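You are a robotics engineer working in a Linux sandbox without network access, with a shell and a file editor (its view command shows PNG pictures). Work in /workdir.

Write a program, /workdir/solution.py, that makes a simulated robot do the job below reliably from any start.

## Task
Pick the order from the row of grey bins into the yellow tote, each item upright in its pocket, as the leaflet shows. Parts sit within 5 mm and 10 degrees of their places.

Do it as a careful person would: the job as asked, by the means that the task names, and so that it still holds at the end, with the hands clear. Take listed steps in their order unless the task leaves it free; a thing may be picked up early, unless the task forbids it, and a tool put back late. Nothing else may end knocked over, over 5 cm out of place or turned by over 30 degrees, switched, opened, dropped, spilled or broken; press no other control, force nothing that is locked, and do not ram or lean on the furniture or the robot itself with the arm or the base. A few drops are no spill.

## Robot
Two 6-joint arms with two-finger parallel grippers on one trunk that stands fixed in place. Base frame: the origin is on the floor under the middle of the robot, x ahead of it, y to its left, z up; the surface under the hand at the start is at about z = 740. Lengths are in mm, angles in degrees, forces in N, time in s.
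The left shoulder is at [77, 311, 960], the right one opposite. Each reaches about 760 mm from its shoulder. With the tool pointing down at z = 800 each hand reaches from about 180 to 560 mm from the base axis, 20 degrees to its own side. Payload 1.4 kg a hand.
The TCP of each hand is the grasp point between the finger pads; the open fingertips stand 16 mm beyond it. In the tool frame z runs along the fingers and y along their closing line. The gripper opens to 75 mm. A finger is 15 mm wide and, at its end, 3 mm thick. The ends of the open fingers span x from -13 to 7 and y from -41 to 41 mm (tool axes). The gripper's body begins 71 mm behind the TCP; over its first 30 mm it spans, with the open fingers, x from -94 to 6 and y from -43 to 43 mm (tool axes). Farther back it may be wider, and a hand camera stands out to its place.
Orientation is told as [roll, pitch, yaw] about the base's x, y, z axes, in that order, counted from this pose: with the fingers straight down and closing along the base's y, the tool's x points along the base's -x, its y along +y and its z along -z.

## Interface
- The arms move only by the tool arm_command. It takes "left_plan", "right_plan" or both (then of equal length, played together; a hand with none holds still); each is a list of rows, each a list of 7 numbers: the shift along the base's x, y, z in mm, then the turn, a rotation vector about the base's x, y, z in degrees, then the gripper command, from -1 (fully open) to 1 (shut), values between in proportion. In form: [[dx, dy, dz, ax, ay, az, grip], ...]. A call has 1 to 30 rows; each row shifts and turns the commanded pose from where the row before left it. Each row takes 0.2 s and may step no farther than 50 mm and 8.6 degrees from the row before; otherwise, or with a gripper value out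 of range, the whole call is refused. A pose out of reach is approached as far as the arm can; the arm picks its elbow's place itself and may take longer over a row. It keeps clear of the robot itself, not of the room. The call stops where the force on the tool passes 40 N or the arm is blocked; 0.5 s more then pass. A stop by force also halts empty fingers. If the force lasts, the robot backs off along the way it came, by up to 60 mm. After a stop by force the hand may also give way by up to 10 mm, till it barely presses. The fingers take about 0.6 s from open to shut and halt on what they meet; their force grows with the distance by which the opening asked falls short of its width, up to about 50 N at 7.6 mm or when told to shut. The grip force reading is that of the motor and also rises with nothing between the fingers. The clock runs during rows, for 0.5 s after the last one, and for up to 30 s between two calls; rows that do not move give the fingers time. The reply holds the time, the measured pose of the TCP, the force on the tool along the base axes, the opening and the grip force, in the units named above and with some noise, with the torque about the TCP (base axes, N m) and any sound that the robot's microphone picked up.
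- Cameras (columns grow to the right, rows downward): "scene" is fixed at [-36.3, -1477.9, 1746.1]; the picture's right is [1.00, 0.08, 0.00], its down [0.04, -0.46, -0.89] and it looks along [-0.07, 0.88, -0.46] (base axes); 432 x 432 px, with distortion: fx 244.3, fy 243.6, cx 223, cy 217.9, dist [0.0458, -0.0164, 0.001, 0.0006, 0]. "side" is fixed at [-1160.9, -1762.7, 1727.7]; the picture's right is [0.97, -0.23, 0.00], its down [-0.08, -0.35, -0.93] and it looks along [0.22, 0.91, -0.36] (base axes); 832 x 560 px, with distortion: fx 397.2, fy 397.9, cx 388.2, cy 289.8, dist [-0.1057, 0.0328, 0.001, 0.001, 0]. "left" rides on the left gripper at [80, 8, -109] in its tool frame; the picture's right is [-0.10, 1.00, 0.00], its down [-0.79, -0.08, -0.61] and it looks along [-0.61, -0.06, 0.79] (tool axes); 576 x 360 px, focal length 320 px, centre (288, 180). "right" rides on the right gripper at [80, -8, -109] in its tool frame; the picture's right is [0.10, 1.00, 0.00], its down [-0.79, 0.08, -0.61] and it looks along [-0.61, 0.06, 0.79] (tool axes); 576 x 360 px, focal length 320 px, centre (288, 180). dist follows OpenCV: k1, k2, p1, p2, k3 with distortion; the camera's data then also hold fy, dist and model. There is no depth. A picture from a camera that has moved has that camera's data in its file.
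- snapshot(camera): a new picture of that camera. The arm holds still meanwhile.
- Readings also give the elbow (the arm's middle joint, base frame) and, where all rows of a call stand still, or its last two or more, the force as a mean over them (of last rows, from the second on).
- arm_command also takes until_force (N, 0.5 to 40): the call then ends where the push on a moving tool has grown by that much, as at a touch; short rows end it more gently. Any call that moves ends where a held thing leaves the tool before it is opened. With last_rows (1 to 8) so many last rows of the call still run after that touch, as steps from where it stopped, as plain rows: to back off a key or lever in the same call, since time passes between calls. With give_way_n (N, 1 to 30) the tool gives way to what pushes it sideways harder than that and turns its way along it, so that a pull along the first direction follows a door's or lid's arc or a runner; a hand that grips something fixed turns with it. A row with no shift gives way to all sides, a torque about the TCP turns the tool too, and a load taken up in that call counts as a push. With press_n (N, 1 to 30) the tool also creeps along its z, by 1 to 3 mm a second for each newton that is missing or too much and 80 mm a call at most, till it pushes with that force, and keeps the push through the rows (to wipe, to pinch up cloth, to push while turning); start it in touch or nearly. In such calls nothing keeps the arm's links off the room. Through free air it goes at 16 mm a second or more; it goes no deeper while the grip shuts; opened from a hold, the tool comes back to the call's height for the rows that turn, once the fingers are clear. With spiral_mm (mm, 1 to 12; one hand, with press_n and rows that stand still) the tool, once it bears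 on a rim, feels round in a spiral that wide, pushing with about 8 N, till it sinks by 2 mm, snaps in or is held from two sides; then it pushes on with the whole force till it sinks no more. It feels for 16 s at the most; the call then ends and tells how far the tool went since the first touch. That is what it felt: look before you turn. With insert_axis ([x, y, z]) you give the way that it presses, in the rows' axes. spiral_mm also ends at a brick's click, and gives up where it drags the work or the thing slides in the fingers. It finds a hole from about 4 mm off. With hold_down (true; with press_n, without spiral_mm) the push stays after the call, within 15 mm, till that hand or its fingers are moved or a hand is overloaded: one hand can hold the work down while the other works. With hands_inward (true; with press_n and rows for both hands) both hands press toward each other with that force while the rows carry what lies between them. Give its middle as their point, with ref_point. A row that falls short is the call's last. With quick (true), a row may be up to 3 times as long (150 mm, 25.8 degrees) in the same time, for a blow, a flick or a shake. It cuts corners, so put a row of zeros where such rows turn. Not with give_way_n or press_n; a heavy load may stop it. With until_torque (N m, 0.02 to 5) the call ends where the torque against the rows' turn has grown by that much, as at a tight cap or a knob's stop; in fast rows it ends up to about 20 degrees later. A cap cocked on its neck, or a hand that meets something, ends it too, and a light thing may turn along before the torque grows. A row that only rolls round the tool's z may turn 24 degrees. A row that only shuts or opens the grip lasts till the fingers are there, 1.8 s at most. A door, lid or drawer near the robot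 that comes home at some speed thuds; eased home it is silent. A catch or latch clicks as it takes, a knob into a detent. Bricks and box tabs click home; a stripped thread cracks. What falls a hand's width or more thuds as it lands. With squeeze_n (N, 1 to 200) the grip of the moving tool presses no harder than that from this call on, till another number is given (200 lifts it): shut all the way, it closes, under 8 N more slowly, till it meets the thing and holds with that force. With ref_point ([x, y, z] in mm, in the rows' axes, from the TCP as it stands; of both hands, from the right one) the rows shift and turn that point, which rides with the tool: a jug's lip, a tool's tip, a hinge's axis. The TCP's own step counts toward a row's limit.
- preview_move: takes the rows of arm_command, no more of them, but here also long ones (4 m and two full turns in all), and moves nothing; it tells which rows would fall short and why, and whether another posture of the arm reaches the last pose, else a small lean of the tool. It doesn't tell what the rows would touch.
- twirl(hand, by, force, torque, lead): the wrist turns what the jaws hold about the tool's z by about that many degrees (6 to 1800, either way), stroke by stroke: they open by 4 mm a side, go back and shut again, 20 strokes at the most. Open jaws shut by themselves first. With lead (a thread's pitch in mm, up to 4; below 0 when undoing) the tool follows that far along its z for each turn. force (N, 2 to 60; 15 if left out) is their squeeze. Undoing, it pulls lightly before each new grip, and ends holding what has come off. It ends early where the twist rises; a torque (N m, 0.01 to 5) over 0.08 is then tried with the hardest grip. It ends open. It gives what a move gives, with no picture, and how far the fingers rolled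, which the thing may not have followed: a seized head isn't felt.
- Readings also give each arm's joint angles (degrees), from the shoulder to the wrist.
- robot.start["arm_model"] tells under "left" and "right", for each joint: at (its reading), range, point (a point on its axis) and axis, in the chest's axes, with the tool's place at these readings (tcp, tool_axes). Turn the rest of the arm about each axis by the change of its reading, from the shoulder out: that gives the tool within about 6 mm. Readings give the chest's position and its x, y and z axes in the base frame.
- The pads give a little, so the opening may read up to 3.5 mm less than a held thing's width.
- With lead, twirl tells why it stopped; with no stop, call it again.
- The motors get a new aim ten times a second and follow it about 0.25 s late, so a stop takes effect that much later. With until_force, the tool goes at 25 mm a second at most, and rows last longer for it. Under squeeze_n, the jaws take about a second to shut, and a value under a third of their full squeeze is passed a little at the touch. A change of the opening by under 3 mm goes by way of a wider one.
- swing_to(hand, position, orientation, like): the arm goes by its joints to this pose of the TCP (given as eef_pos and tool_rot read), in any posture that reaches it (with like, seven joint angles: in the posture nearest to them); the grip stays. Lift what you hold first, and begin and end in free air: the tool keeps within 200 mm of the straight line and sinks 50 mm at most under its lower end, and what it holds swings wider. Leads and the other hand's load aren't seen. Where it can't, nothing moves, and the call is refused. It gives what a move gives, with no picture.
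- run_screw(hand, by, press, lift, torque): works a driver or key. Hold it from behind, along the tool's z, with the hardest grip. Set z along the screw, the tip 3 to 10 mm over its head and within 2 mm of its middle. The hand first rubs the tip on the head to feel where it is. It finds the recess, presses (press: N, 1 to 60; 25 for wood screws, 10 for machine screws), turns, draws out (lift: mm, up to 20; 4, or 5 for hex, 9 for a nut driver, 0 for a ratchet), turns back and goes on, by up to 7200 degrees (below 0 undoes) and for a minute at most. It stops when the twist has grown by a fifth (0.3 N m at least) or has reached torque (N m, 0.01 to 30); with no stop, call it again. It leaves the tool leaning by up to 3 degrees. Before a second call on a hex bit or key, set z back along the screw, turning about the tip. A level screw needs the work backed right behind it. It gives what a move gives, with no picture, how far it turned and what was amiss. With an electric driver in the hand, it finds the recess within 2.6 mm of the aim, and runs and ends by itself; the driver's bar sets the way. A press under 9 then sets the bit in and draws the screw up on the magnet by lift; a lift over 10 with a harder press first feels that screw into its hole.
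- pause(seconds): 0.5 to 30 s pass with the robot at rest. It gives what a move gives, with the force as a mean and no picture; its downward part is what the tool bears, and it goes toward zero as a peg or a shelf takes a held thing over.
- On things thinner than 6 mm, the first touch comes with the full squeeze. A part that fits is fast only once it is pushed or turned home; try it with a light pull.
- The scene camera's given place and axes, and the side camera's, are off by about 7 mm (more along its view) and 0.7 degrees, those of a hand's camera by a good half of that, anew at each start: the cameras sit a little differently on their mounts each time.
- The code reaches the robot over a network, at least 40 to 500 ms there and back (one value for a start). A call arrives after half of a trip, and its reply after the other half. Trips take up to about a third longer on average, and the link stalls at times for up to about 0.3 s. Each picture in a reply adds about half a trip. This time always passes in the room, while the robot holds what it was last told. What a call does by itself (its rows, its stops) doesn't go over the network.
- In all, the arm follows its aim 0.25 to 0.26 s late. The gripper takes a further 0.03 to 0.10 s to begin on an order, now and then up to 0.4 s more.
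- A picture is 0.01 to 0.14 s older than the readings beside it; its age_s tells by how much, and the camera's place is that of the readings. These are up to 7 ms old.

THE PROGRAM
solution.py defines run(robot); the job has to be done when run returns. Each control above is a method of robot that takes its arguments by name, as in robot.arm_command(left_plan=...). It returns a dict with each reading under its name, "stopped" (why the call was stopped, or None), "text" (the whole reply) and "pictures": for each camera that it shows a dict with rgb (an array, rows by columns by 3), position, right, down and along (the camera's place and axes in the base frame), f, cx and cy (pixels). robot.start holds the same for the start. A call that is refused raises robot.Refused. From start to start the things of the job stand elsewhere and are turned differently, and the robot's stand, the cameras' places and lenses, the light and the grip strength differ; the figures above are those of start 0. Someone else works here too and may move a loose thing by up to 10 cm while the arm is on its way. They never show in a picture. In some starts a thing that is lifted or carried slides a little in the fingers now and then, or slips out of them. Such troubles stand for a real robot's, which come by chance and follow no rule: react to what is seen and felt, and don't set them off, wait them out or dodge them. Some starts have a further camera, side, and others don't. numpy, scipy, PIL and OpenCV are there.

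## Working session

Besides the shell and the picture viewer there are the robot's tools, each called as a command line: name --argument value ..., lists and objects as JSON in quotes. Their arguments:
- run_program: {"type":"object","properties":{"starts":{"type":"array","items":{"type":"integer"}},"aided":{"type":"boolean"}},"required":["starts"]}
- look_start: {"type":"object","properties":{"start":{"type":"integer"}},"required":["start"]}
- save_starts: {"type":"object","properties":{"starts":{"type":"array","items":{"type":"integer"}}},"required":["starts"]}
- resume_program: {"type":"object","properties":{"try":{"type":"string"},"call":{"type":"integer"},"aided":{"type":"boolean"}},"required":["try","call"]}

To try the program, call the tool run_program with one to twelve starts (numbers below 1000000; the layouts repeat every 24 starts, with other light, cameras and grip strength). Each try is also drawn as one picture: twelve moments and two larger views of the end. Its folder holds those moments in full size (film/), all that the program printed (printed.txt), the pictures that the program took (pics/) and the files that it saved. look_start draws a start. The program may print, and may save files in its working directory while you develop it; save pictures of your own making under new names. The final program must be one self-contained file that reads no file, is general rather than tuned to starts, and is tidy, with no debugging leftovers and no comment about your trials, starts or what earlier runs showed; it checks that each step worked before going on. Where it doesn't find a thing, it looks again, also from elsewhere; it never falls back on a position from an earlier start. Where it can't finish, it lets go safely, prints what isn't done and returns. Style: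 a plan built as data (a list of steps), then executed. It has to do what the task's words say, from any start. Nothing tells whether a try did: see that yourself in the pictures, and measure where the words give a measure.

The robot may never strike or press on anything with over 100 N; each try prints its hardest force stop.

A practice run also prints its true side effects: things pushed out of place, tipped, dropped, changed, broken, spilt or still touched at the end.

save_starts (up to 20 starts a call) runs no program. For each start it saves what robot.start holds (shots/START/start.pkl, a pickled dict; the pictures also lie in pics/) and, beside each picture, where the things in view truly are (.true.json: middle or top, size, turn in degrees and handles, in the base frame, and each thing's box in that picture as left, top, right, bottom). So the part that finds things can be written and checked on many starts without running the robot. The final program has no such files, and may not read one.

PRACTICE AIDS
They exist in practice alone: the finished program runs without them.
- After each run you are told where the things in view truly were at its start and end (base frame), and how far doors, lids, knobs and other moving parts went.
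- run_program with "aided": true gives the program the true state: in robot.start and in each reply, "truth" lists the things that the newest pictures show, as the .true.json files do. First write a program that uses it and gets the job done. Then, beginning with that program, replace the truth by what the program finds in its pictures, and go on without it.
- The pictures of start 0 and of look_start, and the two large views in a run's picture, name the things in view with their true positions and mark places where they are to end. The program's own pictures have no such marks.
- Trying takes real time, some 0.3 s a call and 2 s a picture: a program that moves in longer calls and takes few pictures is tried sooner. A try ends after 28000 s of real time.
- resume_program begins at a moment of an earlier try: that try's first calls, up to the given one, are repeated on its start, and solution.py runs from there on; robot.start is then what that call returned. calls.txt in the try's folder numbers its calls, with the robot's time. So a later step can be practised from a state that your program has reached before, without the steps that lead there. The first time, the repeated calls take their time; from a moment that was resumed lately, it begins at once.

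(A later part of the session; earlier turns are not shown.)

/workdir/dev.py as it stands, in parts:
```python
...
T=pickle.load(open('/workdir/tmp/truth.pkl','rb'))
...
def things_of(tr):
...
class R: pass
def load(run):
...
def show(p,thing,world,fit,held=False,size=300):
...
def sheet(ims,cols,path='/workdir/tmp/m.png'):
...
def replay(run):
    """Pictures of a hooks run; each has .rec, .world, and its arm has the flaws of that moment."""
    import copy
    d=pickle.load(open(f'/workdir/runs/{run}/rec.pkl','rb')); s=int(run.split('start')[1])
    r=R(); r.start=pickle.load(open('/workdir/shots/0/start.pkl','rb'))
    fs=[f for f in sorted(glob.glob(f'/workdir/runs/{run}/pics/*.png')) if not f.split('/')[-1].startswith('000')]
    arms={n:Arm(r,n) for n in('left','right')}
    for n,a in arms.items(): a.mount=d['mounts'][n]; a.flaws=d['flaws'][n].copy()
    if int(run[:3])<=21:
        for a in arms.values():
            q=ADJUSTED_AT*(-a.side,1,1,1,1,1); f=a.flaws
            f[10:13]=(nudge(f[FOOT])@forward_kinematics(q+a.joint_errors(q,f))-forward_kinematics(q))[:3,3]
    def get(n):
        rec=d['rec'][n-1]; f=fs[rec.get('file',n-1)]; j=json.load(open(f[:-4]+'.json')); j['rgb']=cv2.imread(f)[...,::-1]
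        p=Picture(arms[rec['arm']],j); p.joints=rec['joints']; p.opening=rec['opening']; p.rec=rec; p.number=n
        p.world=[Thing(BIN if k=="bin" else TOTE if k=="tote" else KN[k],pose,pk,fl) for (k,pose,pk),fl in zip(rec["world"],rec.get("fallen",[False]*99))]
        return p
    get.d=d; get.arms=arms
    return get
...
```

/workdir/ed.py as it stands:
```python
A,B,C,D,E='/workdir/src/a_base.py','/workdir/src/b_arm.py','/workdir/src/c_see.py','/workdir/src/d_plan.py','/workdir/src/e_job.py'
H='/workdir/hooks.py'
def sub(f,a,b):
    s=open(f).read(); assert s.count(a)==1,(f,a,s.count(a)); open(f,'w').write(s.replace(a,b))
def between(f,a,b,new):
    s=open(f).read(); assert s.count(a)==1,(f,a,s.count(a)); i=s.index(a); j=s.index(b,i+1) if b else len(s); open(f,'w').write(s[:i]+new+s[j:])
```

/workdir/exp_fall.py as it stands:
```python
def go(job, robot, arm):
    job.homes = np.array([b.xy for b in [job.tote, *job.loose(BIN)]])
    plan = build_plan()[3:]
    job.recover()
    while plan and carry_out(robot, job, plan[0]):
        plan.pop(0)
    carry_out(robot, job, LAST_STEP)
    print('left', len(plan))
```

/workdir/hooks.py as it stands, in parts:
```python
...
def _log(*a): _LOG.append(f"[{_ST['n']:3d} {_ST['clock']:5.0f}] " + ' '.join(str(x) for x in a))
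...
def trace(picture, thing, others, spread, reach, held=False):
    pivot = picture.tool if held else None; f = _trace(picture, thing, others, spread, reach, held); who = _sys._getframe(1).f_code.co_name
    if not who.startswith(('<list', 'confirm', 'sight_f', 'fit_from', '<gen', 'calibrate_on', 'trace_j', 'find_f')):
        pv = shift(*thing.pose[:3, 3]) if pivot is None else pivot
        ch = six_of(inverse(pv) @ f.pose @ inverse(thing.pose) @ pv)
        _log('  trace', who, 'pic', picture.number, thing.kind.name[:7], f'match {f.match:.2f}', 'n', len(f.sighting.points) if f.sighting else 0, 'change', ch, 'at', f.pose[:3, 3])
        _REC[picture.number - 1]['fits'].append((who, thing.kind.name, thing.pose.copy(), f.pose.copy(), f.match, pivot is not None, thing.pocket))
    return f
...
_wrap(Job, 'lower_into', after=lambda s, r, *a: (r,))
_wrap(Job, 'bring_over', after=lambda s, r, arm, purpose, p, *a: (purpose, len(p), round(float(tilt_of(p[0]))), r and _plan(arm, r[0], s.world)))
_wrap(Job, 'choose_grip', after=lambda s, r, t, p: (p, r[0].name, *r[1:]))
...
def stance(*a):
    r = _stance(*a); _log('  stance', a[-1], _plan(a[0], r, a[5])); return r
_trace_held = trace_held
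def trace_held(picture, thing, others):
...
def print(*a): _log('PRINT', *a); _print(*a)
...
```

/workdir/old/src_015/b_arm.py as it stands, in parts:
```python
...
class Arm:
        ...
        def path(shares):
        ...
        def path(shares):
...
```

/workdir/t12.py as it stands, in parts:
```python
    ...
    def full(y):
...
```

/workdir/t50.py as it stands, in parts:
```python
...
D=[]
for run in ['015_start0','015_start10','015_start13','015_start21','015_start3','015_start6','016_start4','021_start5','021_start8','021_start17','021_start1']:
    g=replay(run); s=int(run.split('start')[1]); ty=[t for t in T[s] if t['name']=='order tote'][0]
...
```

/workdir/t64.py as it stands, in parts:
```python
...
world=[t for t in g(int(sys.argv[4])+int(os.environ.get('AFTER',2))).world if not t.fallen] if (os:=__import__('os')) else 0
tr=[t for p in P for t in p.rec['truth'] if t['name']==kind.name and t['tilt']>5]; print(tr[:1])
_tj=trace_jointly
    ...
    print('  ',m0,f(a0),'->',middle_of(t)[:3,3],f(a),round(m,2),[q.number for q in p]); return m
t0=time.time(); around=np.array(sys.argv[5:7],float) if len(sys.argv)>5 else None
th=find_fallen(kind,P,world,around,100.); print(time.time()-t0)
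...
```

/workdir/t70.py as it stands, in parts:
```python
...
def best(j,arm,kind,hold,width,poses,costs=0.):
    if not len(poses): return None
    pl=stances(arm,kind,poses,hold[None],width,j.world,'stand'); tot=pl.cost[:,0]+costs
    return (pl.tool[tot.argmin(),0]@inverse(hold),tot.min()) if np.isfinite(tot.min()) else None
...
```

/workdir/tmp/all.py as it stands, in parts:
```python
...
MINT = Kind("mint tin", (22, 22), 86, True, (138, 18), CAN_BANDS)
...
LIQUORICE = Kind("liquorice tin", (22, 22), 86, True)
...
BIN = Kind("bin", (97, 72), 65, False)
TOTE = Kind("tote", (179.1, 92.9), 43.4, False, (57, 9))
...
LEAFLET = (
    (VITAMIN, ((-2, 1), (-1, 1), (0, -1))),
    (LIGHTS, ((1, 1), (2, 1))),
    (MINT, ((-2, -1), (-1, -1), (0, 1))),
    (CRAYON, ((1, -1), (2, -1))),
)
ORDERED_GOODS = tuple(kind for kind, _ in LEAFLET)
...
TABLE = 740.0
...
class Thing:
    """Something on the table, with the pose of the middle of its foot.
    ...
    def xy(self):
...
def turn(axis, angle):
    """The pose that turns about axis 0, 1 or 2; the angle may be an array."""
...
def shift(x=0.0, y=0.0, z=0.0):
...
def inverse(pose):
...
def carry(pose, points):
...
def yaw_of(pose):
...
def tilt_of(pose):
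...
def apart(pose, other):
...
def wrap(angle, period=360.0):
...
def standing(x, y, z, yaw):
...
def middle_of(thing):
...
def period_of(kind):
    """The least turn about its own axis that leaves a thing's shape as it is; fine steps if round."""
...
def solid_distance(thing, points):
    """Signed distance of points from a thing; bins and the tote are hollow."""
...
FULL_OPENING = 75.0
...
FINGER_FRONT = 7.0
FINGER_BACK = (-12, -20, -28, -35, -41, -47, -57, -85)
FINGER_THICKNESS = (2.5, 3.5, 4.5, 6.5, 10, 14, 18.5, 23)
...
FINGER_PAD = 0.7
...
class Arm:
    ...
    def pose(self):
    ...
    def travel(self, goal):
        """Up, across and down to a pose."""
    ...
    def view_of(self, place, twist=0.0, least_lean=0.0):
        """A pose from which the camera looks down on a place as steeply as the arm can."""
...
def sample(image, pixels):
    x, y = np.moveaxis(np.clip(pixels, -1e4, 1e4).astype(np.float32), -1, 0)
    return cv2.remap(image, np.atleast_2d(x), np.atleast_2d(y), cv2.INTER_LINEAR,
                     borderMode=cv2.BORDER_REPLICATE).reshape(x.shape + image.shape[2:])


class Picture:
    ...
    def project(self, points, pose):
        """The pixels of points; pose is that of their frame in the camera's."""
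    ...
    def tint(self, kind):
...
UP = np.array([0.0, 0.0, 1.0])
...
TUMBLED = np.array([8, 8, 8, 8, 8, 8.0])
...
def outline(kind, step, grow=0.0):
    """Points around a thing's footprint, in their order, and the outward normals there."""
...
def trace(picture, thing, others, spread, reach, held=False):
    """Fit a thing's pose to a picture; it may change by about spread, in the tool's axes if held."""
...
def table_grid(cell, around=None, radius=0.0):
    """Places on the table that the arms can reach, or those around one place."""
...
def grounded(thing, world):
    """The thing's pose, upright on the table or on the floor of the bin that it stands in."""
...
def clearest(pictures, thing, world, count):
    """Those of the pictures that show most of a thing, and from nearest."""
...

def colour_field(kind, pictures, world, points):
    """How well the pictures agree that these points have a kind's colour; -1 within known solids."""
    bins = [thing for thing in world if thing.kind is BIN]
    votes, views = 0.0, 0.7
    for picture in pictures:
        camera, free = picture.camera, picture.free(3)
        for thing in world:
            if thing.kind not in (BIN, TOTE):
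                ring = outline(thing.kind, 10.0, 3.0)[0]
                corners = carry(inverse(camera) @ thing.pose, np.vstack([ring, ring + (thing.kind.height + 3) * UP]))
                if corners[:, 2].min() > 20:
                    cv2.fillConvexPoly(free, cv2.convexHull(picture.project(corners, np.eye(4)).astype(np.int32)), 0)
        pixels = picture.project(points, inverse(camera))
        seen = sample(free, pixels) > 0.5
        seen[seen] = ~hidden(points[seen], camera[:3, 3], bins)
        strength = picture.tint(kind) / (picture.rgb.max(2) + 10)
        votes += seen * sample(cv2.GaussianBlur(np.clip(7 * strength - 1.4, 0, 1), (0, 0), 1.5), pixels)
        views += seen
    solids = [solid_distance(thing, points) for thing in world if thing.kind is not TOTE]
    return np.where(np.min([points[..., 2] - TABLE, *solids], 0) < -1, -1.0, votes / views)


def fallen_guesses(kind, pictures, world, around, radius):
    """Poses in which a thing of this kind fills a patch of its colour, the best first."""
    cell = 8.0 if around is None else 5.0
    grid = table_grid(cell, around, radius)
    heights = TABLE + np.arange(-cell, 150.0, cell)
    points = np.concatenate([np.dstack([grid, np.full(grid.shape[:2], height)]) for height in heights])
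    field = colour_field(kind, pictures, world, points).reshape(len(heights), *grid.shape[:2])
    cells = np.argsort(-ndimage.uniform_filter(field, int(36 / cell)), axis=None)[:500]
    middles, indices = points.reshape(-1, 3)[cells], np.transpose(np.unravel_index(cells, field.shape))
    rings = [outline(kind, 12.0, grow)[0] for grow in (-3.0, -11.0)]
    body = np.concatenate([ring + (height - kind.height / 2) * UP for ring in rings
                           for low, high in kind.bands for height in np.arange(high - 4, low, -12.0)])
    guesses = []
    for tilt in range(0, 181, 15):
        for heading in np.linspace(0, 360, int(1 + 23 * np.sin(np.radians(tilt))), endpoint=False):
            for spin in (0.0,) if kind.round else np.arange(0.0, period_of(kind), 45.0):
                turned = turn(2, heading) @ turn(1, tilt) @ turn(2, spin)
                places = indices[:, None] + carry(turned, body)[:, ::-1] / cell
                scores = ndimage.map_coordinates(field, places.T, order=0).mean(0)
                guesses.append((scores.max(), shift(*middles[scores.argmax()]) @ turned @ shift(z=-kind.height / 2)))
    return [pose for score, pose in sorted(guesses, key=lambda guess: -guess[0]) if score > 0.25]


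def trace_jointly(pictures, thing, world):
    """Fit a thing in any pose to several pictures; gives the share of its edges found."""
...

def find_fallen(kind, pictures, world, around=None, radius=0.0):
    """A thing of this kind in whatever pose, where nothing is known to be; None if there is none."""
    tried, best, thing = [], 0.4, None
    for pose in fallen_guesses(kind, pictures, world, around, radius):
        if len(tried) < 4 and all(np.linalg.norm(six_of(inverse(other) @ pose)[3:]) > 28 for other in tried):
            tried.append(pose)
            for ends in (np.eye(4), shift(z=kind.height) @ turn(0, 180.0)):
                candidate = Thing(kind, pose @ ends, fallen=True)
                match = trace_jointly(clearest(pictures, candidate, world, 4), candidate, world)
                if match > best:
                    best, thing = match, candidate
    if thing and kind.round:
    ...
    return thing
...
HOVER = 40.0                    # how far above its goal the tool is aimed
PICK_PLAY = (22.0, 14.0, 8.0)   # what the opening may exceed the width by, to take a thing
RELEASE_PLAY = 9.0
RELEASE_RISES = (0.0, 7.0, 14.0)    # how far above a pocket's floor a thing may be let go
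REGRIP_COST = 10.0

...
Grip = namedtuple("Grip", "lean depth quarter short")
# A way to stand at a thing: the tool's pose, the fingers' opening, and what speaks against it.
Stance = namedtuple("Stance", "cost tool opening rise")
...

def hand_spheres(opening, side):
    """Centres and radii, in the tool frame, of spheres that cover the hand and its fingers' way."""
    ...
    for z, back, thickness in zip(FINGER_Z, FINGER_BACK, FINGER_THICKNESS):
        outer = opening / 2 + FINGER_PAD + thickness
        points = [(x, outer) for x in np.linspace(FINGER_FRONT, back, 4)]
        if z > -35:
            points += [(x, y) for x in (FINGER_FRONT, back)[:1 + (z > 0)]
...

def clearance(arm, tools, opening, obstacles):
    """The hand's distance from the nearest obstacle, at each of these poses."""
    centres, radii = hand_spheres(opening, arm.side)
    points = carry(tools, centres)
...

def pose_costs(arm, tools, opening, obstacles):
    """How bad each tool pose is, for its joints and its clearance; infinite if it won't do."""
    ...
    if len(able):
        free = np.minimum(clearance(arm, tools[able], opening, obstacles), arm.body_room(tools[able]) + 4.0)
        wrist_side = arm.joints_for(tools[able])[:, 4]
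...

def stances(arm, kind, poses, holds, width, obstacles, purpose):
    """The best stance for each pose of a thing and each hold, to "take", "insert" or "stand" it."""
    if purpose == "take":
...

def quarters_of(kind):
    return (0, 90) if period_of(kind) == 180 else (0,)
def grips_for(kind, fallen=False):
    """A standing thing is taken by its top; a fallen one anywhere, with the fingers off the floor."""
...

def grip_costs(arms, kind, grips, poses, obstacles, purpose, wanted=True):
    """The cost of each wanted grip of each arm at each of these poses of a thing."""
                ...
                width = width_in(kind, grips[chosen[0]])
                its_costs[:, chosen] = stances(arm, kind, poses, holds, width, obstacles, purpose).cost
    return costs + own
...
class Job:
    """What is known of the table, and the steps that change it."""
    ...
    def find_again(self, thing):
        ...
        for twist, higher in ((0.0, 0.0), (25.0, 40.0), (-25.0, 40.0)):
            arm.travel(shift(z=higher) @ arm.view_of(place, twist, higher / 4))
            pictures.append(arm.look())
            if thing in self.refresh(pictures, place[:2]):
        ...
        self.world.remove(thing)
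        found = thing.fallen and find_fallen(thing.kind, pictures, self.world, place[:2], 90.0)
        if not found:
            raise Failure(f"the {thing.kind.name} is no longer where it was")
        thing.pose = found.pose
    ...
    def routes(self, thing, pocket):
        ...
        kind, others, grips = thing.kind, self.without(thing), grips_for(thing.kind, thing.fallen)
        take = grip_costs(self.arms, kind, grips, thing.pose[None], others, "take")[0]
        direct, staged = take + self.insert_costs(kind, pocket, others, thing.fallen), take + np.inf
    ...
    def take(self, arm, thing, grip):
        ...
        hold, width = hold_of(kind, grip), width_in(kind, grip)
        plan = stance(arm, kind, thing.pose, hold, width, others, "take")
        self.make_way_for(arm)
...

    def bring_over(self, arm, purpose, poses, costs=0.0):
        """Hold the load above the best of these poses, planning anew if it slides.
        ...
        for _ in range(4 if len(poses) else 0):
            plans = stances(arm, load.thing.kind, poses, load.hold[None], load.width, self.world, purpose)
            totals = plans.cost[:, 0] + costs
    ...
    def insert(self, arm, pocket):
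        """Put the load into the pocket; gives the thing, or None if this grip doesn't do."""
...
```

View /workdir/tmp/m.png

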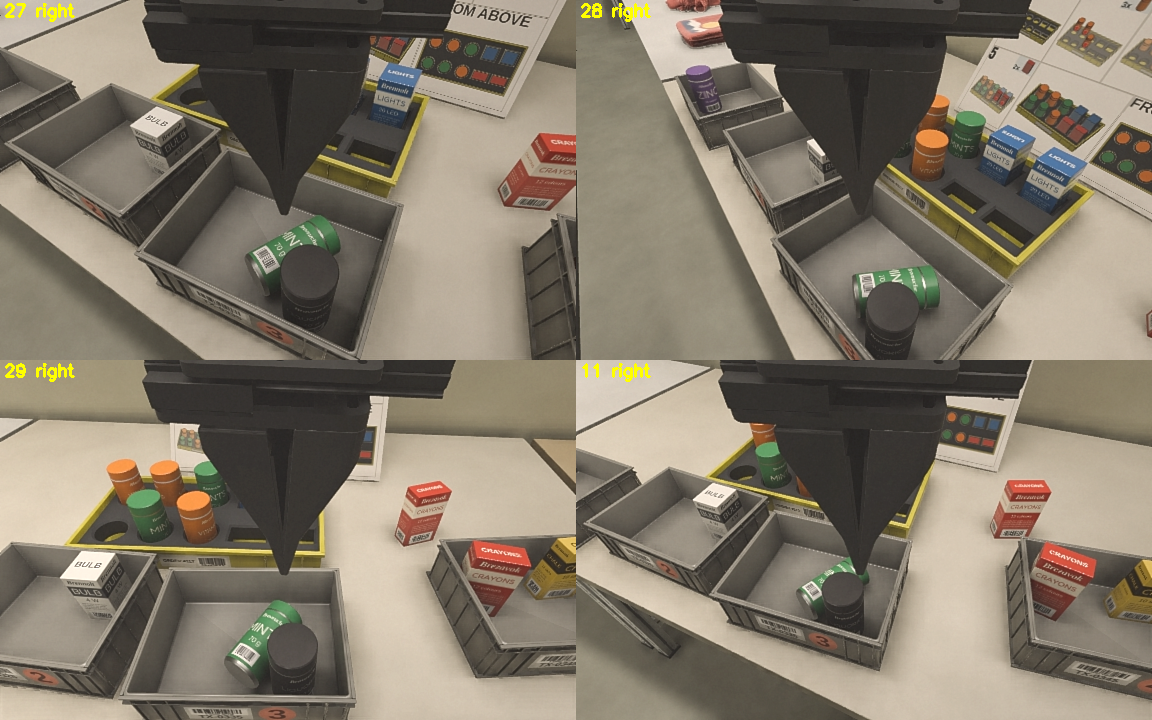

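```bash
cd /workdir && cat > t73.py <<'EOF'
from dev import *
g=replay('023_start12'); P=[g(n) for n in (27,28,29)]; world=[t for t in P[-1].world if not t.fallen]
print([(t.kind.name[:4],t.xy.round()) for t in P[-1].world if t.kind in (LIQUORICE,MINT,BIN)])
pts=np.array([[425+a*.9,-127-a*.44,766+z] for z in (0,15) for a in (-30,-15,0,15,30)])
for p in P: print(colour_field(MINT,[p],world,pts)*17)
print(colour_field(MINT,P,world,pts)*10)
for p in P:
    s=p.tint(MINT)/(p.rgb.max(2)+10); px=p.project(pts,inverse(p.camera)); print(sample(s,px)*10, sample(p.rgb,px)[[2,8]].ravel())
print(len(fallen_guesses(MINT,P,world,np.array([428.,-128]),90.)))
EOF
python3 t73.py
```

```text
[('mint', array([674.,   5.])), ('mint', array([583.,  67.])), ('bin', array([405., 370.])), ('bin', array([ 422., -112.])), ('bin', array([ 518., -440.])), ('bin', array([430., 120.])), ('liqu', array([ 394., -162.])), ('mint', array([ 470., -148.]))]
[0.1 0.  0.  0.  0.  0.  3.1 0.  0.  2.7]
[0.  0.  0.  0.  0.  0.  0.  0.  0.  0.6]
[0.  0.  0.  0.  0.  0.1 1.4 5.2 0.  4.6]
[0.  0.  0.  0.  0.  0.  1.7 3.1 0.  2.1]
[0.  1.5 0.  0.  1.9 0.  2.4 1.9 2.8 2.2] [ 51.9  51.5  54.4  69.4 107.4  83.7]
[0.  0.  0.  0.5 2.7 0.  0.1 0.  2.6 0.1] [ 58.3  58.   61.3  85.8 126.  101.8]
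[0.  0.  3.  1.4 2.3 0.8 1.2 2.8 2.5 2.8] [ 63.4 101.3  77.5  86.6 124.5 100.4]
0
```

```bash
cd /workdir && cat > t74.py <<'EOF'
from dev import *
ims=[]
for r,n in (('023_start12',28),('015_start21',9),('022_start5',5),('022_start33',8),('016_start4',3)):
    p=replay(r)(n); row=[np.clip(p.rgb*1.2,0,255).astype('u1')[::-1,::-1]]
    s=np.max([p.tint(k)/(p.rgb.max(2)+10) for k in ORDERED_GOODS],0)[::-1,::-1]
    im=np.zeros(s.shape+(3,),'u1')
    for lo,c in ((.06,(0,0,160)),(.1,(0,160,160)),(.15,(0,200,0)),(.2,(255,255,0)),(.3,(255,255,255))): im[s>lo]=c
    ims+=[cv2.resize(x,None,fx=.6,fy=.6,interpolation=cv2.INTER_AREA) for x in (row[0],im)]
sheet(ims,4)
EOF
python3 t74.py
```

```text
(no output)
```

View /workdir/tmp/m.png

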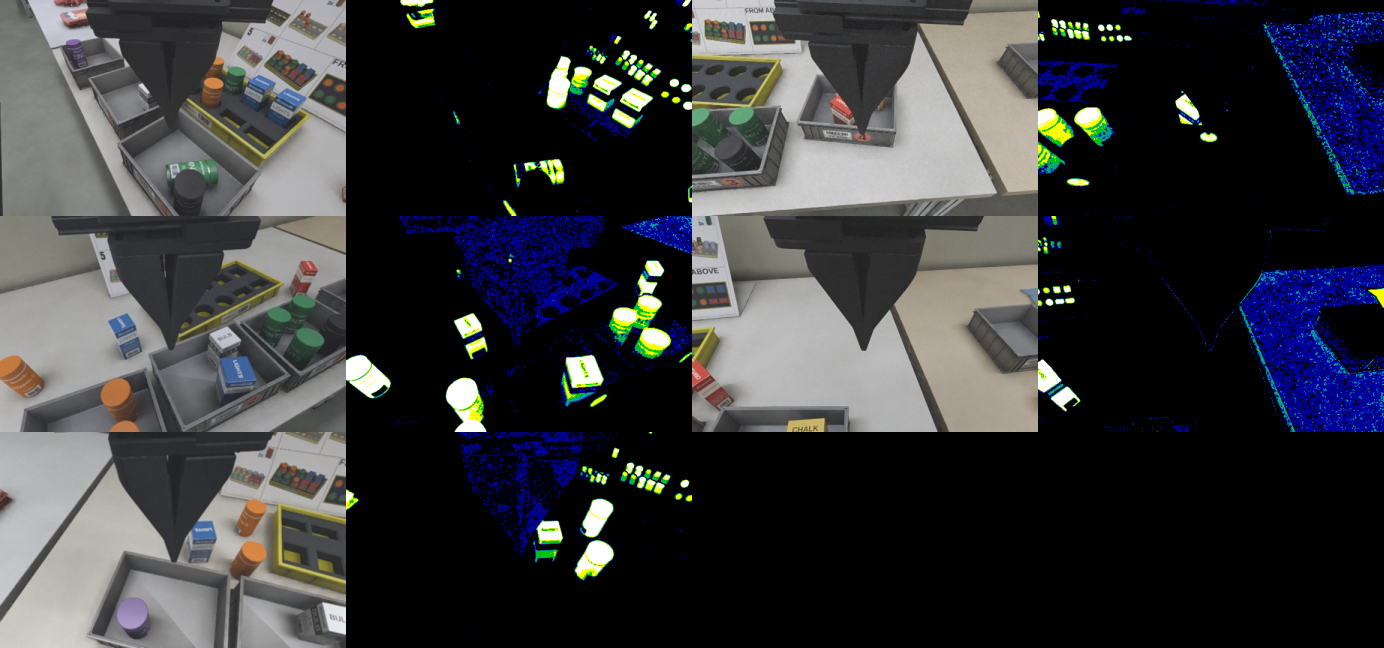

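```bash
cd /workdir && cat > /tmp/e4.py <<'EOF'
import sys; sys.path.insert(0,'/workdir')
from ed import *
sub(C,'''        strength = picture.tint(kind) / (picture.rgb.max(2) + 10)
        votes += seen * sample(cv2.GaussianBlur(np.clip(7 * strength - 1.4, 0, 1), (0, 0), 1.5), pixels)
''','''        coloured = np.clip(12 * picture.tint(kind) / (picture.rgb.max(2) + 10) - 1.3, 0, 1)
        votes += seen * sample(cv2.morphologyEx(coloured, cv2.MORPH_CLOSE, np.ones((7, 7))), pixels)
''')
EOF
python3 /tmp/e4.py; for r in "27 29 428 -128" "59 61 428 -128" "1 12" "14 25" "30 41"; do AFTER=0 python3 t64.py 023_start12 "mint tin" $r | tail -n +2; done; python3 - <<'EOF'
import pickle
d=pickle.load(open('/workdir/runs/023_start12/rec.pkl','rb'))
print([(r['n'],r['call']) for r in d['rec'] if r['call'] in (90,93,96,142,145,148,235,238,241)])
EOF
```

```text
5.356868505477905
0.29472804069519043
8.5236177444458
9.468468427658081
8.614464282989502
[(27, 90), (28, 93), (29, 96), (43, 142), (44, 145), (45, 148), (72, 235), (73, 238), (74, 241)]
```

```bash
cd /workdir && for r in "27 29 428 -128" "43 45 428 -128" "1 12" "14 25" "30 41"; do AFTER=0 python3 t64.py 023_start12 "mint tin" $r | grep -v centre; done
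```

```text
5.0857460498809814
8.537867307662964
7.070972919464111
6.5274012088775635Traceback (most recent call last):
  File "/workdir/t64.py", line 11, in <module>
    th=find_fallen(kind,P,world,around,100.); print(time.time()-t0)
  File "/workdir/tmp/all.py", line 1094, in find_fallen
    match = trace_jointly(clearest(pictures, candidate, world, 4), candidate, world)
  File "/workdir/tmp/all.py", line 1078, in trace_jointly
    fits = [trace(picture, thing, world, TUMBLED * reach / 10, reach) for picture in pictures]
            ~~~~~^^^^^^^^^^^^^^^^^^^^^^^^^^^^^^^^^^^^^^^^^^^^^^^^^^^^
  File "/workdir/tmp/all.py", line 762, in trace
    points, pixels, normals = visible_edges(picture, fitted, others, held)
                              ~~~~~~~~~~~~~^^^^^^^^^^^^^^^^^^^^^^^^^^^^^^^
  File "/workdir/tmp/all.py", line 712, in visible_edges
    keep &= sample(picture.free(3), pixels) > 0.5
            ~~~~~~^^^^^^^^^^^^^^^^^^^^^^^^^
  File "/workdir/tmp/all.py", line 533, in sample
    return cv2.remap(image, np.atleast_2d(x), np.atleast_2d(y), cv2.INTER_LINEAR,
           ~~~~~~~~~^^^^^^^^^^^^^^^^^^^^^^^^^^^^^^^^^^^^^^^^^^^^^^^^^^^^^^^^^^^^^
                     borderMode=cv2.BORDER_REPLICATE).reshape(x.shape + image.shape[2:])
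                     ^^^^^^^^^^^^^^^^^^^^^^^^^^^^^^^^
cv2.error: OpenCV(4.12.0) /io/opencv/modules/imgproc/src/imgwarp.cpp:1703: error: (-215:Assertion failed) !_map1.empty() in function 'remap'
```

```bash
cd /workdir && cat > /tmp/e5.py <<'EOF'
import sys; sys.path.insert(0,'/workdir')
from ed import *
sub(C,'''    x, y = np.moveaxis(np.clip(pixels, -1e4, 1e4).astype(np.float32), -1, 0)
''','''    x, y = np.moveaxis(np.clip(pixels, -1e4, 1e4).astype(np.float32), -1, 0)
    if not x.size:
        return np.zeros(x.shape + image.shape[2:])
''')
sub('/workdir/t64.py','t0=time.time(); around','import dev; dev.trace_jointly=trace_jointly\nt0=time.time(); around')
sub('/workdir/t64.py','; print(tr[:1])','; print(tr[0]["centre"] if tr else None)')
EOF
python3 /tmp/e5.py; for r in "27 29 428 -128" "43 45 428 -128" "14 25"; do AFTER=0 python3 t64.py 023_start12 "mint tin" $r ; done
```

```text
[425.0, -127.0, 766.0]
   [ 448. -143.  780.] (-148, 45) -> [ 443.9 -142.   776.6] (-149, 33) 0.42 [29, 27, 28]
   [ 448. -143.  780.] (32, 135) -> [ 421.1 -153.3  811.8] (21, 140) 0.37 [29, 28, 27]
   [ 443. -143.  785.] (0, 150) -> [ 438.3 -147.6  785.3] (-27, 157) 0.24 [29, 27, 28]
   [ 443. -143.  785.] (-180, 30) -> [ 449.9 -142.7  766.5] (-168, 30) 0.38 [29, 27, 28]
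   [ 453. -133.  785.] (180, 15) -> [ 427.3 -140.5  812. ] (162, 28) 0.23 [27, 29, 28]
   [ 453. -133.  785.] (0, 165) -> [ 437.7 -147.3  796.2] (-74, 172) 0.14 [29, 28, 27]
   [ 448. -143.  785.] (-120, 15) -> [ 446.5 -132.4  757.8] (-128, 28) 0.48 [29, 28, 27]
   [ 448. -143.  785.] (60, 165) -> [ 439.7 -146.   791.3] (100, 168) 0.17 [29, 27, 28]
4.181964635848999
[425.0, -127.0, 766.0]
   [ 448. -143.  780.] (-169, 45) -> [ 443.9 -143.8  783.3] (-161, 36) 0.43 [45, 43, 44]
   [ 448. -143.  780.] (11, 135) -> [ 445.  -134.3  761.9] (18, 142) 0.49 [45, 44, 43]
   [ 443. -143.  785.] (0, 150) -> [ 425.6 -138.   817. ] (-26, 153) 0.27 [45, 43, 44]
   [ 443. -143.  785.] (-180, 30) -> [ 441.1 -144.9  786.7] (-173, 37) 0.33 [45, 44, 43]
   [ 448. -138.  785.] (180, 15) -> [ 454.8 -135.6  757. ] (-152, 31) 0.6 [45, 43, 44]
   [ 448. -138.  785.] (0, 165) -> [ 438.9 -148.3  781.1] (-24, 159) 0.23 [45, 44, 43]
   [ 443. -143.  785.] (30, 150) -> [ 449.6 -137.4  763.3] (31, 148) 0.57 [43, 44, 45]
   [ 443. -143.  785.] (-150, 30) -> [ 456.4 -135.3  754.1] (-151, 33) 0.5 [45, 43, 44]
3.7876579761505127
[425.0, -127.0, 766.0]
   [ 434. -128.  772.] (150, 90) -> [ 431.5 -128.8  766.9] (154, 88) 0.56 [23, 25, 18, 17]
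   [ 434. -128.  772.] (-30, 90) -> [ 426.8 -125.9  766.8] (-27, 90) 0.66 [23, 18, 22, 17]
   [ 434. -128.  772.] (-30, 90) -> [ 426.9 -125.9  766.8] (-27, 90) 0.66 [23, 18, 22, 17]
   [ 434. -128.  772.] (150, 90) -> [ 431.5 -128.8  766.9] (154, 88) 0.56 [23, 25, 18, 17]
   [ 442. -128.  780.] (144, 60) -> [ 438.  -127.1  772.2] (137, 71) 0.22 [22, 23, 25, 17]
   [ 442. -128.  780.] (-36, 120) -> [ 438.8 -123.1  776.6] (-50, 115) 0.18 [25, 22, 17, 23]
   [ 442. -128.  780.] (-54, 120) -> [ 442.5 -134.1  767.2] (-50, 115) 0.2 [17, 25, 23, 22]
   [ 442. -128.  780.] (126, 60) -> [ 442.6 -129.5  773.8] (130, 63) 0.2 [24, 23, 17, 25]
6.690730571746826
```

```bash
cd /workdir && cat > t75.py <<'EOF'
from dev import *
g=replay('023_start12'); ims=[]
for ns in ((27,28,29),(43,44,45),(72,73,74)):
    P=[g(n) for n in ns]; world=[t for t in P[-1].world if not t.fallen]; f=[t for t in P[-1].world if t.fallen][0]
    for e in (np.eye(4),shift(z=86)@turn(0,180.)):
        t=Thing(MINT,f.pose@e,fallen=True); m=trace_jointly(P,t,world); print(ns,round(m,2),middle_of(t)[:3,3],t.pose[:3,2]*10)
        if ns[0]==27: ims+=[show(p,t,world,trace(p,t,world,TUMBLED/12,2),size=330) for p in P]
sheet(ims,3)
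EOF
python3 t75.py
```

```text
(27, 28, 29) 0.57 [ 423.3 -132.2  777.2] [-9.2  3.8  1.2]
(27, 28, 29) 0.73 [ 418.  -130.2  779.4] [ 9.1 -4.  -0.9]
(43, 44, 45) 0.72 [ 418.1 -130.5  778.9] [ 9.1 -4.1 -0.8]
(43, 44, 45) 0.5 [ 423.5 -132.   776.4] [-9.2  3.9  1.2]
(72, 73, 74) 0.73 [ 418.9 -129.3  777.2] [ 9.1 -4.1 -0.8]
(72, 73, 74) 0.57 [ 424.3 -131.1  775. ] [-9.1  3.9  1.1]
```

View /workdir/tmp/m.png

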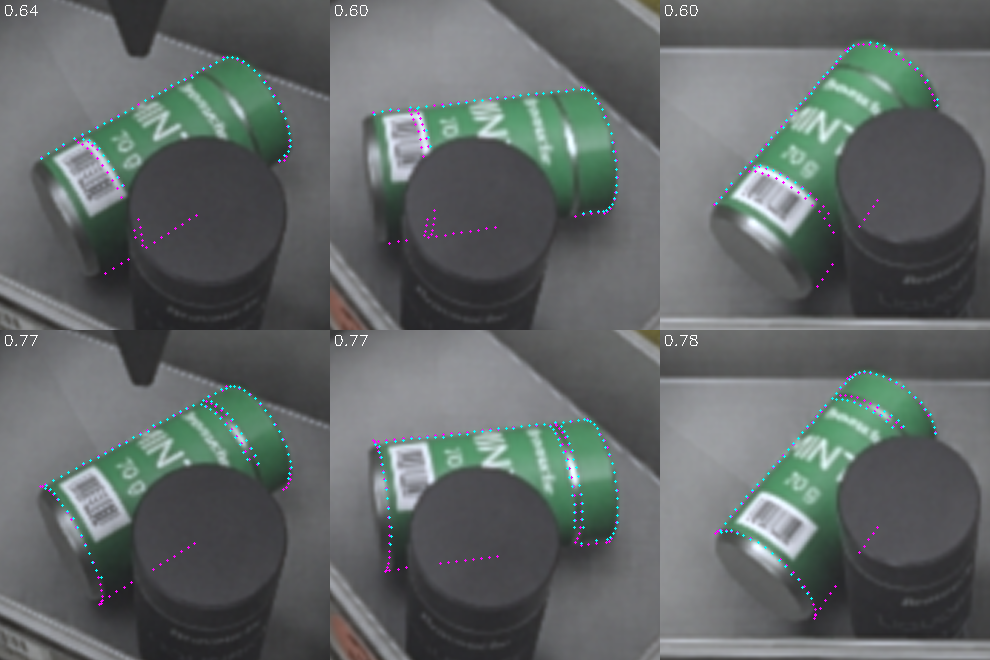

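```bash
cd /workdir && cat > /tmp/e6.py <<'EOF'
import sys; sys.path.insert(0,'/workdir')
from ed import *
between(C,'def find_fallen(',None,'''def fit_fallen(kind, pose, pictures, world):
    """The match and the thing that fit the pictures best near this pose, with either end up."""
    fits = []
    for ends in (np.eye(4), shift(z=kind.height) @ turn(0, 180.0)):
        thing = Thing(kind, pose @ ends, fallen=True)
        match = trace_jointly(clearest(pictures, thing, world, 4), thing, world)
        if kind.round:
            x, y, _ = thing.pose[:3, 2]
            thing.pose = standing(*thing.pose[:3, 3], np.degrees(np.arctan2(y, x))) @ turn(1, tilt_of(thing.pose))
        points = carry(thing.pose, outline(kind, 10.0)[0] + np.linspace(0, kind.height, 5)[:, None, None] * UP)
        fits.append((match * (room_at(points, world).min() > -8), thing))
    return max(fits, key=lambda fit: fit[0])


def find_fallen(kind, pictures, world):
    """A thing of this kind in whatever pose, where nothing is known to be; None if there is none."""
    tried = []
    for pose in fallen_guesses(kind, pictures, world):
        if len(tried) < 5 and all(unlike(kind, pose, other) for other in tried):
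            tried.append(pose)
    fits = [fit_fallen(kind, pose, pictures, world) for pose in tried]
    return max([(LEAST_FALLEN_MATCH, None), *fits], key=lambda fit: fit[0])[1]


def unlike(kind, pose, other):
    """Whether two poses differ by more than a fit makes up for, whichever end is up."""
    middle, change = shift(z=kind.height / 2), inverse(other) @ pose
    spun = 0.0 if kind.round else wrap(yaw_of(change), period_of(kind))
    return apart(pose @ middle, other @ middle) > 25 or abs(wrap(tilt_of(change), 180)) > 25 or abs(spun) > 25
''')
sub(C,'''def colour_field(kind''','''LEAST_FALLEN_MATCH = 0.42


def room_at(points, world):
    """How far points are from the table and from what is known to be on it, the tote aside."""
    return np.min([points[..., 2] - TABLE, *(solid_distance(thing, points) for thing in world if thing.kind is not TOTE)], 0)


def colour_field(kind''')
sub(C,'''    solids = [solid_distance(thing, points) for thing in world if thing.kind is not TOTE]
    return np.where(np.min([points[..., 2] - TABLE, *solids], 0) < -1, -1.0, votes / views)
''','''    return np.where(room_at(points, world) < -1, -1.0, votes / views)
''')
sub(C,'''def fallen_guesses(kind, pictures, world, around, radius):''','''def fallen_guesses(kind, pictures, world):''')
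sub(C,'''    cell = 8.0 if around is None else 5.0
    grid = table_grid(cell, around, radius)
    heights''','''    cell = 8.0
    grid = table_grid(cell)
    heights''')
sub(E,'''            arm.travel(shift(z=higher) @ arm.view_of(place, twist, higher / 4))
''','''            arm.travel(shift(z=higher) @ arm.view_of(place - (0.0, 4 * twist, 0.0), twist, higher / 4))
''')
sub(E,'''        found = thing.fallen and find_fallen(thing.kind, pictures, self.world, place[:2], 90.0)
        if not found:
            raise''','''        match, found = fit_fallen(thing.kind, thing.pose, pictures, self.world) if thing.fallen else (0.0, None)
        if match < LEAST_FALLEN_MATCH:
            raise''')
sub(H,"'find_f')","'find_f', 'fit_f')")
sub(H,"_trace_held = trace_held","""_fit_fallen = fit_fallen
def fit_fallen(*a):
    m, t = _fit_fallen(*a); _log('  fit_fallen', f'{m:.2f}', middle_of(t)[:3, 3], t.pose[:3, 2] * 10); return m, t
_trace_held = trace_held""")
sub('/workdir/t64.py','find_fallen(kind,P,world,around,100.)','find_fallen(kind,P,world)')
EOF
python3 /tmp/e6.py; for r in "1 12" "14 25" "30 41" "46 57"; do AFTER=0 python3 t64.py 023_start12 "mint tin" $r | head -5; done;  python3 mkexp.py 022_start12 78 exp_fall.py
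```

```text
[425.0, -127.0, 766.0]
   [ 434. -128.  772.] (150, 90) -> [ 430.  -128.7  768.7] (154, 88) 0.62 [10, 9, 12, 5]
   [ 434. -128.  772.] (-30, 90) -> [ 425.3 -126.5  768.3] (-27, 90) 0.72 [10, 9, 5, 12]
   [ 450. -136.  772.] (125, 75) -> [ 442.5 -140.6  761.8] (142, 75) 0.33 [9, 10, 5, 12]
   [ 450. -136.  772.] (-55, 105) -> [ 444.5 -140.   763.2] (-44, 111) 0.23 [5, 9, 10, 12]
[425.0, -127.0, 766.0]
   [ 434. -128.  772.] (150, 90) -> [ 431.5 -128.8  766.9] (154, 88) 0.56 [23, 25, 18, 17]
   [ 434. -128.  772.] (-30, 90) -> [ 426.8 -125.9  766.8] (-27, 90) 0.66 [23, 18, 22, 17]
   [ 442. -128.  780.] (144, 60) -> [ 438.  -127.1  772.2] (137, 71) 0.22 [22, 23, 25, 17]
   [ 442. -128.  780.] (-36, 120) -> [ 438.8 -123.1  776.6] (-50, 115) 0.18 [25, 22, 17, 23]
[425.0, -127.0, 766.0]
   [ 434. -128.  772.] (150, 90) -> [ 429.7 -128.6  768.7] (154, 88) 0.57 [40, 35, 41, 34]
   [ 434. -128.  772.] (-30, 90) -> [ 424.6 -126.3  769. ] (-26, 90) 0.71 [38, 34, 41, 40]
   [ 442. -128.  780.] (126, 60) -> [ 440.8 -130.6  773.7] (135, 67) 0.23 [38, 34, 40, 41]
   [ 442. -128.  780.] (-54, 120) -> [ 445.4 -110.4  772. ] (-44, 126) 0.14 [39, 38, 41, 40]
[425.0, -127.0, 766.0]
   [ 434. -128.  772.] (150, 90) -> [ 429.8 -128.9  768.8] (154, 88) 0.66 [55, 54, 57, 50]
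   [ 434. -128.  772.] (-30, 90) -> [ 425.1 -126.7  768.7] (-26, 90) 0.74 [55, 54, 50, 57]
   [ 442. -128.  780.] (-54, 120) -> [ 446.3 -130.6  775.3] (-55, 120) 0.21 [50, 55, 57, 54]
   [ 442. -128.  780.] (126, 60) -> [ 444.  -137.2  768.1] (135, 67) 0.27 [54, 55, 50, 57]
```

resume_program --try "022_start12" --call 424 --aided true

```text
start 12: the program ran to its end; ended at 1162 s after 267 calls; force stops 0; side effects: none; picture: runs/024_start12/film.png
truly, at the start (base frame, mm): order tote middle [663.0, -3.0, 762.0], turned -88.0 degrees; mint tin middle [383.0, -75.0, 787.0], turned -91.0 degrees; mint tin middle [471.0, -173.0, 787.0], turned -144.0 degrees; vitamin jar middle [577.0, 399.0, 783.0], turned 170.0 degrees; crayon box middle [520.0, -371.0, 790.0], turned -98.0 degrees; crayon box middle [645.0, -322.0, 786.0], turned -66.0 degrees; vitamin jar middle [373.0, 329.0, 787.0], turned -94.0 degrees; vitamin jar middle [576.0, 241.0, 783.0], turned 99.0 degrees; mint tin middle [451.0, -67.0, 787.0], turned -36.0 degrees; fairy light box middle [462.0, 140.0, 789.0], turned -17.0 degrees; fairy light box middle [394.0, 185.0, 789.0], turned 91.0 degrees; liquorice tin middle [391.0, -160.0, 787.0], turned -131.0 degrees; zinc jar middle [373.0, 415.0, 787.0], turned -70.0 degrees; third pick bin middle [421.0, -111.0, 772.0], turned -83.0 degrees; first pick bin middle [407.0, 374.0, 772.0], turned -91.0 degrees; bulb box middle [464.0, 78.0, 783.0], turned -88.0 degrees
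truly, at the end (base frame, mm): order tote middle [627.0, 0.0, 762.0], turned -86.0 degrees; mint tin middle [425.0, -127.0, 766.0], turned 64.0 degrees; mint tin middle [669.0, 3.0, 789.0], turned -146.0 degrees; vitamin jar middle [664.0, 72.0, 789.0], turned 127.0 degrees; crayon box middle [520.0, -371.0, 790.0], turned -98.0 degrees; crayon box middle [645.0, -322.0, 786.0], turned -66.0 degrees; vitamin jar middle [583.0, -4.0, 789.0], turned -95.0 degrees; vitamin jar middle [661.0, 142.0, 789.0], turned 90.0 degrees; mint tin middle [580.0, 66.0, 789.0], turned -92.0 degrees; fairy light box middle [678.0, -134.0, 791.0], turned -86.0 degrees; fairy light box middle [674.0, -66.0, 791.0], turned 94.0 degrees; zinc jar middle [373.0, 415.0, 787.0], turned -70.0 degrees; first pick bin middle [407.0, 374.0, 772.0], turned -91.0 degrees; fourth pick bin middle [515.0, -438.0, 772.0], turned -80.0 degrees; chalk box middle [554.0, -476.0, 786.0], turned -76.0 degrees; liquorice tin middle [391.0, -162.0, 787.0], turned -130.0 degrees
put mint tin 3 into its pocket: there is no way to bring the mint tin into its pocket
put mint tin 3 into its pocket: there is no way to bring the mint tin into its pocket
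put mint tin 3 into its pocket: there is no way to bring the mint tin into its pocket
put mint tin 3 into its pocket: there is no way to bring the mint tin into its pocket
put mint tin 3 into its pocket: there is no way to bring the mint tin into its pocket
left 3
```

```bash
cd /workdir && grep -n "fit_fallen\|find_again" runs/024_start12/log.txt | sed -n '11,14p;26,29p' | cut -c1-150; cat > t76.py <<'EOF'
from dev import *
import dev
rng=np.random.default_rng(5)
def lying(kind,xy,hd,world):
    q=rng.choice(quarters_of(kind)); f=grounded(Thing(kind,shift(*xy)),world)
    return Thing(kind,f@turn(2,hd)@shift(-kind.height/2,0,kind.half[q//90])@turn(1,90.)@turn(2,q),fallen=True)
def body(t): return carry(t.pose,np.concatenate([outline(t.kind,6.,0.)[0]+h*UP for h in np.linspace(1,t.kind.height-1,12)]))+[0,0,.5]
g=replay('024_start12'); W=[g(n).world for n in range(28,32)][-1]; 
cases=[([t for t in W if t.fallen][0],[t for t in W if not t.fallen])]
while len(cases)<60:
    s=rng.integers(24); w=things_of(T[s]); order=[k for k,ps in LEAFLET for i in ps]; n=rng.integers(10); k=order[n]
    for kk in ORDERED_GOODS[:ORDERED_GOODS.index(k)+1]:
        its=[t for t in w if t.kind is kk]; w=[t for t in w if t.kind is not kk]
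    if not its: continue
    t=its[rng.integers(len(its))]
    if t.pose[2,3]<742: continue
    for _ in range(300):
        hd=rng.uniform(0,360); c=lying(k,t.xy+rng.normal(0,15,2)+45*turn(2,hd)[:2,0],hd,w)
        ok=lambda c: min(solid_distance(o,body(c)).min() for o in w)>0
        if ok(c) and c.pose[2,3]>744+min(k.half)-.1:
            if k.round and rng.random()<.7:
                d=shift(*(c.pose[:3,1]*rng.choice([-1,1])))
                while ok(Thing(k,d@c.pose)): c.pose=d@c.pose
            cases.append((c,w)); break
pickle.dump([((c.kind.name,c.pose),[(t.kind.name,t.pose) for t in w]) for c,w in cases],open('tmp/cases.pkl','wb'))
r=R(); r.start=pickle.load(open(f'shots/0/start.pkl','rb')); j=Job(r)
TH,BK=np.array(FINGER_THICKNESS),np.array(FINGER_BACK)
for give in (0,6,12,18):
    dev.FINGER_THICKNESS=np.maximum(np.minimum(TH,3.),TH-give); dev.FINGER_BACK=np.minimum(-12,BK+give)
    o=[grip_costs(j.arms,c.kind,grips_for(c.kind,True),c.pose[None],w,'take').min() for c,w in cases]
    print(give,f'{o[0]:.0f}','none:',[c.kind.name[0]+str(i) for i,((c,w),x) in enumerate(zip(cases,o)) if np.isinf(x)],flush=True)
EOF
python3 t76.py
```

```text
28:[ 97   892]   fit_fallen 0.23 [ 441.9 -117.2  771. ] [-5.   8.4  2.1]
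29:[ 97   892]   fit_fallen 0.19 [ 423.7 -103.3  815. ] [ 3.6 -4.8 -8. ]
36:[107   923]   fit_fallen 0.74 [ 424.3 -127.1  769.5] [ 8.9 -4.5 -0. ]
37:[107   923] find_again min/FALLEN90(386,-108,153|0.00) [ 424.3 -127.1  769.5] [ 8.9 -4.5 -0. ] cpu 1.5
60:[202  1048]   fit_fallen 0.24 [ 439.2 -131.4  795.3] [ 4.7 -2.5 -8.5]
67:[212  1078]   fit_fallen 0.74 [ 423.3 -127.3  770.8] [ 9.  -4.4 -0.1]
68:[212  1078] find_again min/FALLEN91(385,-108,154|0.00) [ 423.3 -127.3  770.8] [ 9.  -4.4 -0.1] cpu 1.4
72:[255  1127]   fit_fallen 0.69 [ 426.6 -126.4  767.5] [ 8.9 -4.5 -0.1]
0 inf none: ['m0', 'v2', 'v3', 'v5', 'v6', 'c7', 'm9', 'v12', 'm17', 'm29', 'm34', 'v35', 'm38', 'v40', 'm41', 'v42', 'c43', 'c48', 'm49', 'v51']
6 inf none: ['m0', 'v3', 'v5', 'v6', 'm9', 'v12', 'm17', 'm38']
12 10 none: ['v3', 'v5', 'v6', 'v12', 'm17', 'm38']
18 6 none: ['v3', 'v5', 'v6', 'v12', 'm17', 'm38']
```

```bash
cd /workdir && cat > /tmp/e7.py <<'EOF'
import sys,re; sys.path.insert(0,'/workdir')
from ed import *
between(D,'PICK_PLAY =','REGRIP_COST =','')
sub(D,'''# A way to stand at a thing:''','''# A manner of taking or leaving a thing: what the opening exceeds its width by, what speaks against
# it, the height from which the thing is let go, how far the hand is off centre, and how far the
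# tapering flanks of the fingers may push something aside.
Manner = namedtuple("Manner", "play cost rise aside brush", defaults=(0.0, 0.0, 0.0))
TAKE = (Manner(22, 0.0), Manner(14, 1.5))
TAKE_OR_PRISE = TAKE + tuple(Manner(14, 14 + abs(aside) / 2, aside=aside, brush=12) for aside in (0, -4, 4, -13, 13))
SET_DOWN = (Manner(9, 0.0),)
INSERT = tuple(Manner(9, rise / 3, rise) for rise in (0, 7, 14))
# A way to stand at a thing:''')
sub(D,'def hand_spheres(opening, side):','def hand_spheres(opening, side, brush):')
sub(D,'''        outer = opening / 2 + FINGER_PAD + thickness
        points = [(x, outer) for x in np.linspace(FINGER_FRONT, back, 4)]
''','''        outer = opening / 2 + FINGER_PAD + max(thickness - brush, FINGER_THICKNESS[0])
        points = [(x, outer) for x in np.linspace(FINGER_FRONT, min(back + brush, FINGER_BACK[0]), 4)]
''')
sub(D,'def clearance(arm, tools, opening, obstacles):','def clearance(arm, tools, opening, obstacles, brush=0.0):')
sub(D,'hand_spheres(opening, arm.side)','hand_spheres(opening, arm.side, brush)')
sub(D,'def pose_costs(arm, tools, opening, obstacles):','def pose_costs(arm, tools, opening, obstacles, brush=0.0):')
sub(D,'clearance(arm, tools[able], opening, obstacles),','clearance(arm, tools[able], opening, obstacles, brush),')
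between(D,'def stances(','def quarters_of(','''def stances(arm, kind, poses, holds, width, obstacles, manners):
    """The best stance, in one of these manners, for each pose of a thing and each hold."""
    rolls = kind.round and tilt_of(poses[0]) > 30
    manners = [manner for manner in manners if rolls or abs(manner.aside) < manner.play / 2]
    openings = np.minimum([width + manner.play for manner in manners], FULL_OPENING)
    spun = poses[:, None, None] @ turn(2, np.arange(0.0, 360.0, 180.0 if rolls else period_of(kind))) @ holds[:, None]
    best = Stance(np.full(spun.shape[:2], np.inf), spun[:, :, 0].copy(), *np.zeros((2, *spun.shape[:2])))
    for manner, opening in zip(manners, openings):
        tools = shift(z=manner.rise) @ spun @ shift(y=manner.aside)
        costs = pose_costs(arm, tools.reshape(-1, 4, 4), opening, obstacles, manner.brush)
        costs = costs.reshape(tools.shape[:3]) + manner.cost
        better = costs.min(-1) < best.cost
        for part, value in zip(best, (costs.min(-1)[better], tools[better, costs.argmin(-1)[better]], opening, manner.rise)):
            part[better] = value
    return best


def stance(arm, kind, pose, hold, width, obstacles, manners):
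    return Stance(*(part[0, 0] for part in stances(arm, kind, pose[None], hold[None], width, obstacles, manners)))


''')
sub(D,'obstacles, purpose, wanted=True)','obstacles, manners, wanted=True)')
sub(D,'obstacles, purpose).cost','obstacles, manners).cost')
sub(E,'thing.pose[None], others, "take")','thing.pose[None], others, TAKE_OR_PRISE)')
sub(E,'hold, width, others, "take")','hold, width, others, TAKE_OR_PRISE)')
s=open(E).read()
s=s.replace('"take"','TAKE').replace('"stand"','SET_DOWN').replace('"insert"','INSERT').replace('arm, purpose, poses','arm, manners, poses').replace('self.world, purpose)','self.world, manners)')
open(E,'w').write(s)
sub(H,"(purpose, len(p),","(len(purpose), len(p),")
sub(H,"_log('  stance', a[-1],","_log('  stance',")
for f in ('t70.py','t28.py','t76.py'):
    s=open('/workdir/'+f).read().replace("'take'","TAKE_OR_PRISE").replace("'stand')","SET_DOWN)"); open('/workdir/'+f,'w').write(s)
sub('/workdir/t76.py','(0,6,12,18)','(0,)')
EOF
python3 /tmp/e7.py; python3 t76.py;  python3 mkexp.py 022_start12 78 exp_fall.py
```

```text
0 23 none: []
```

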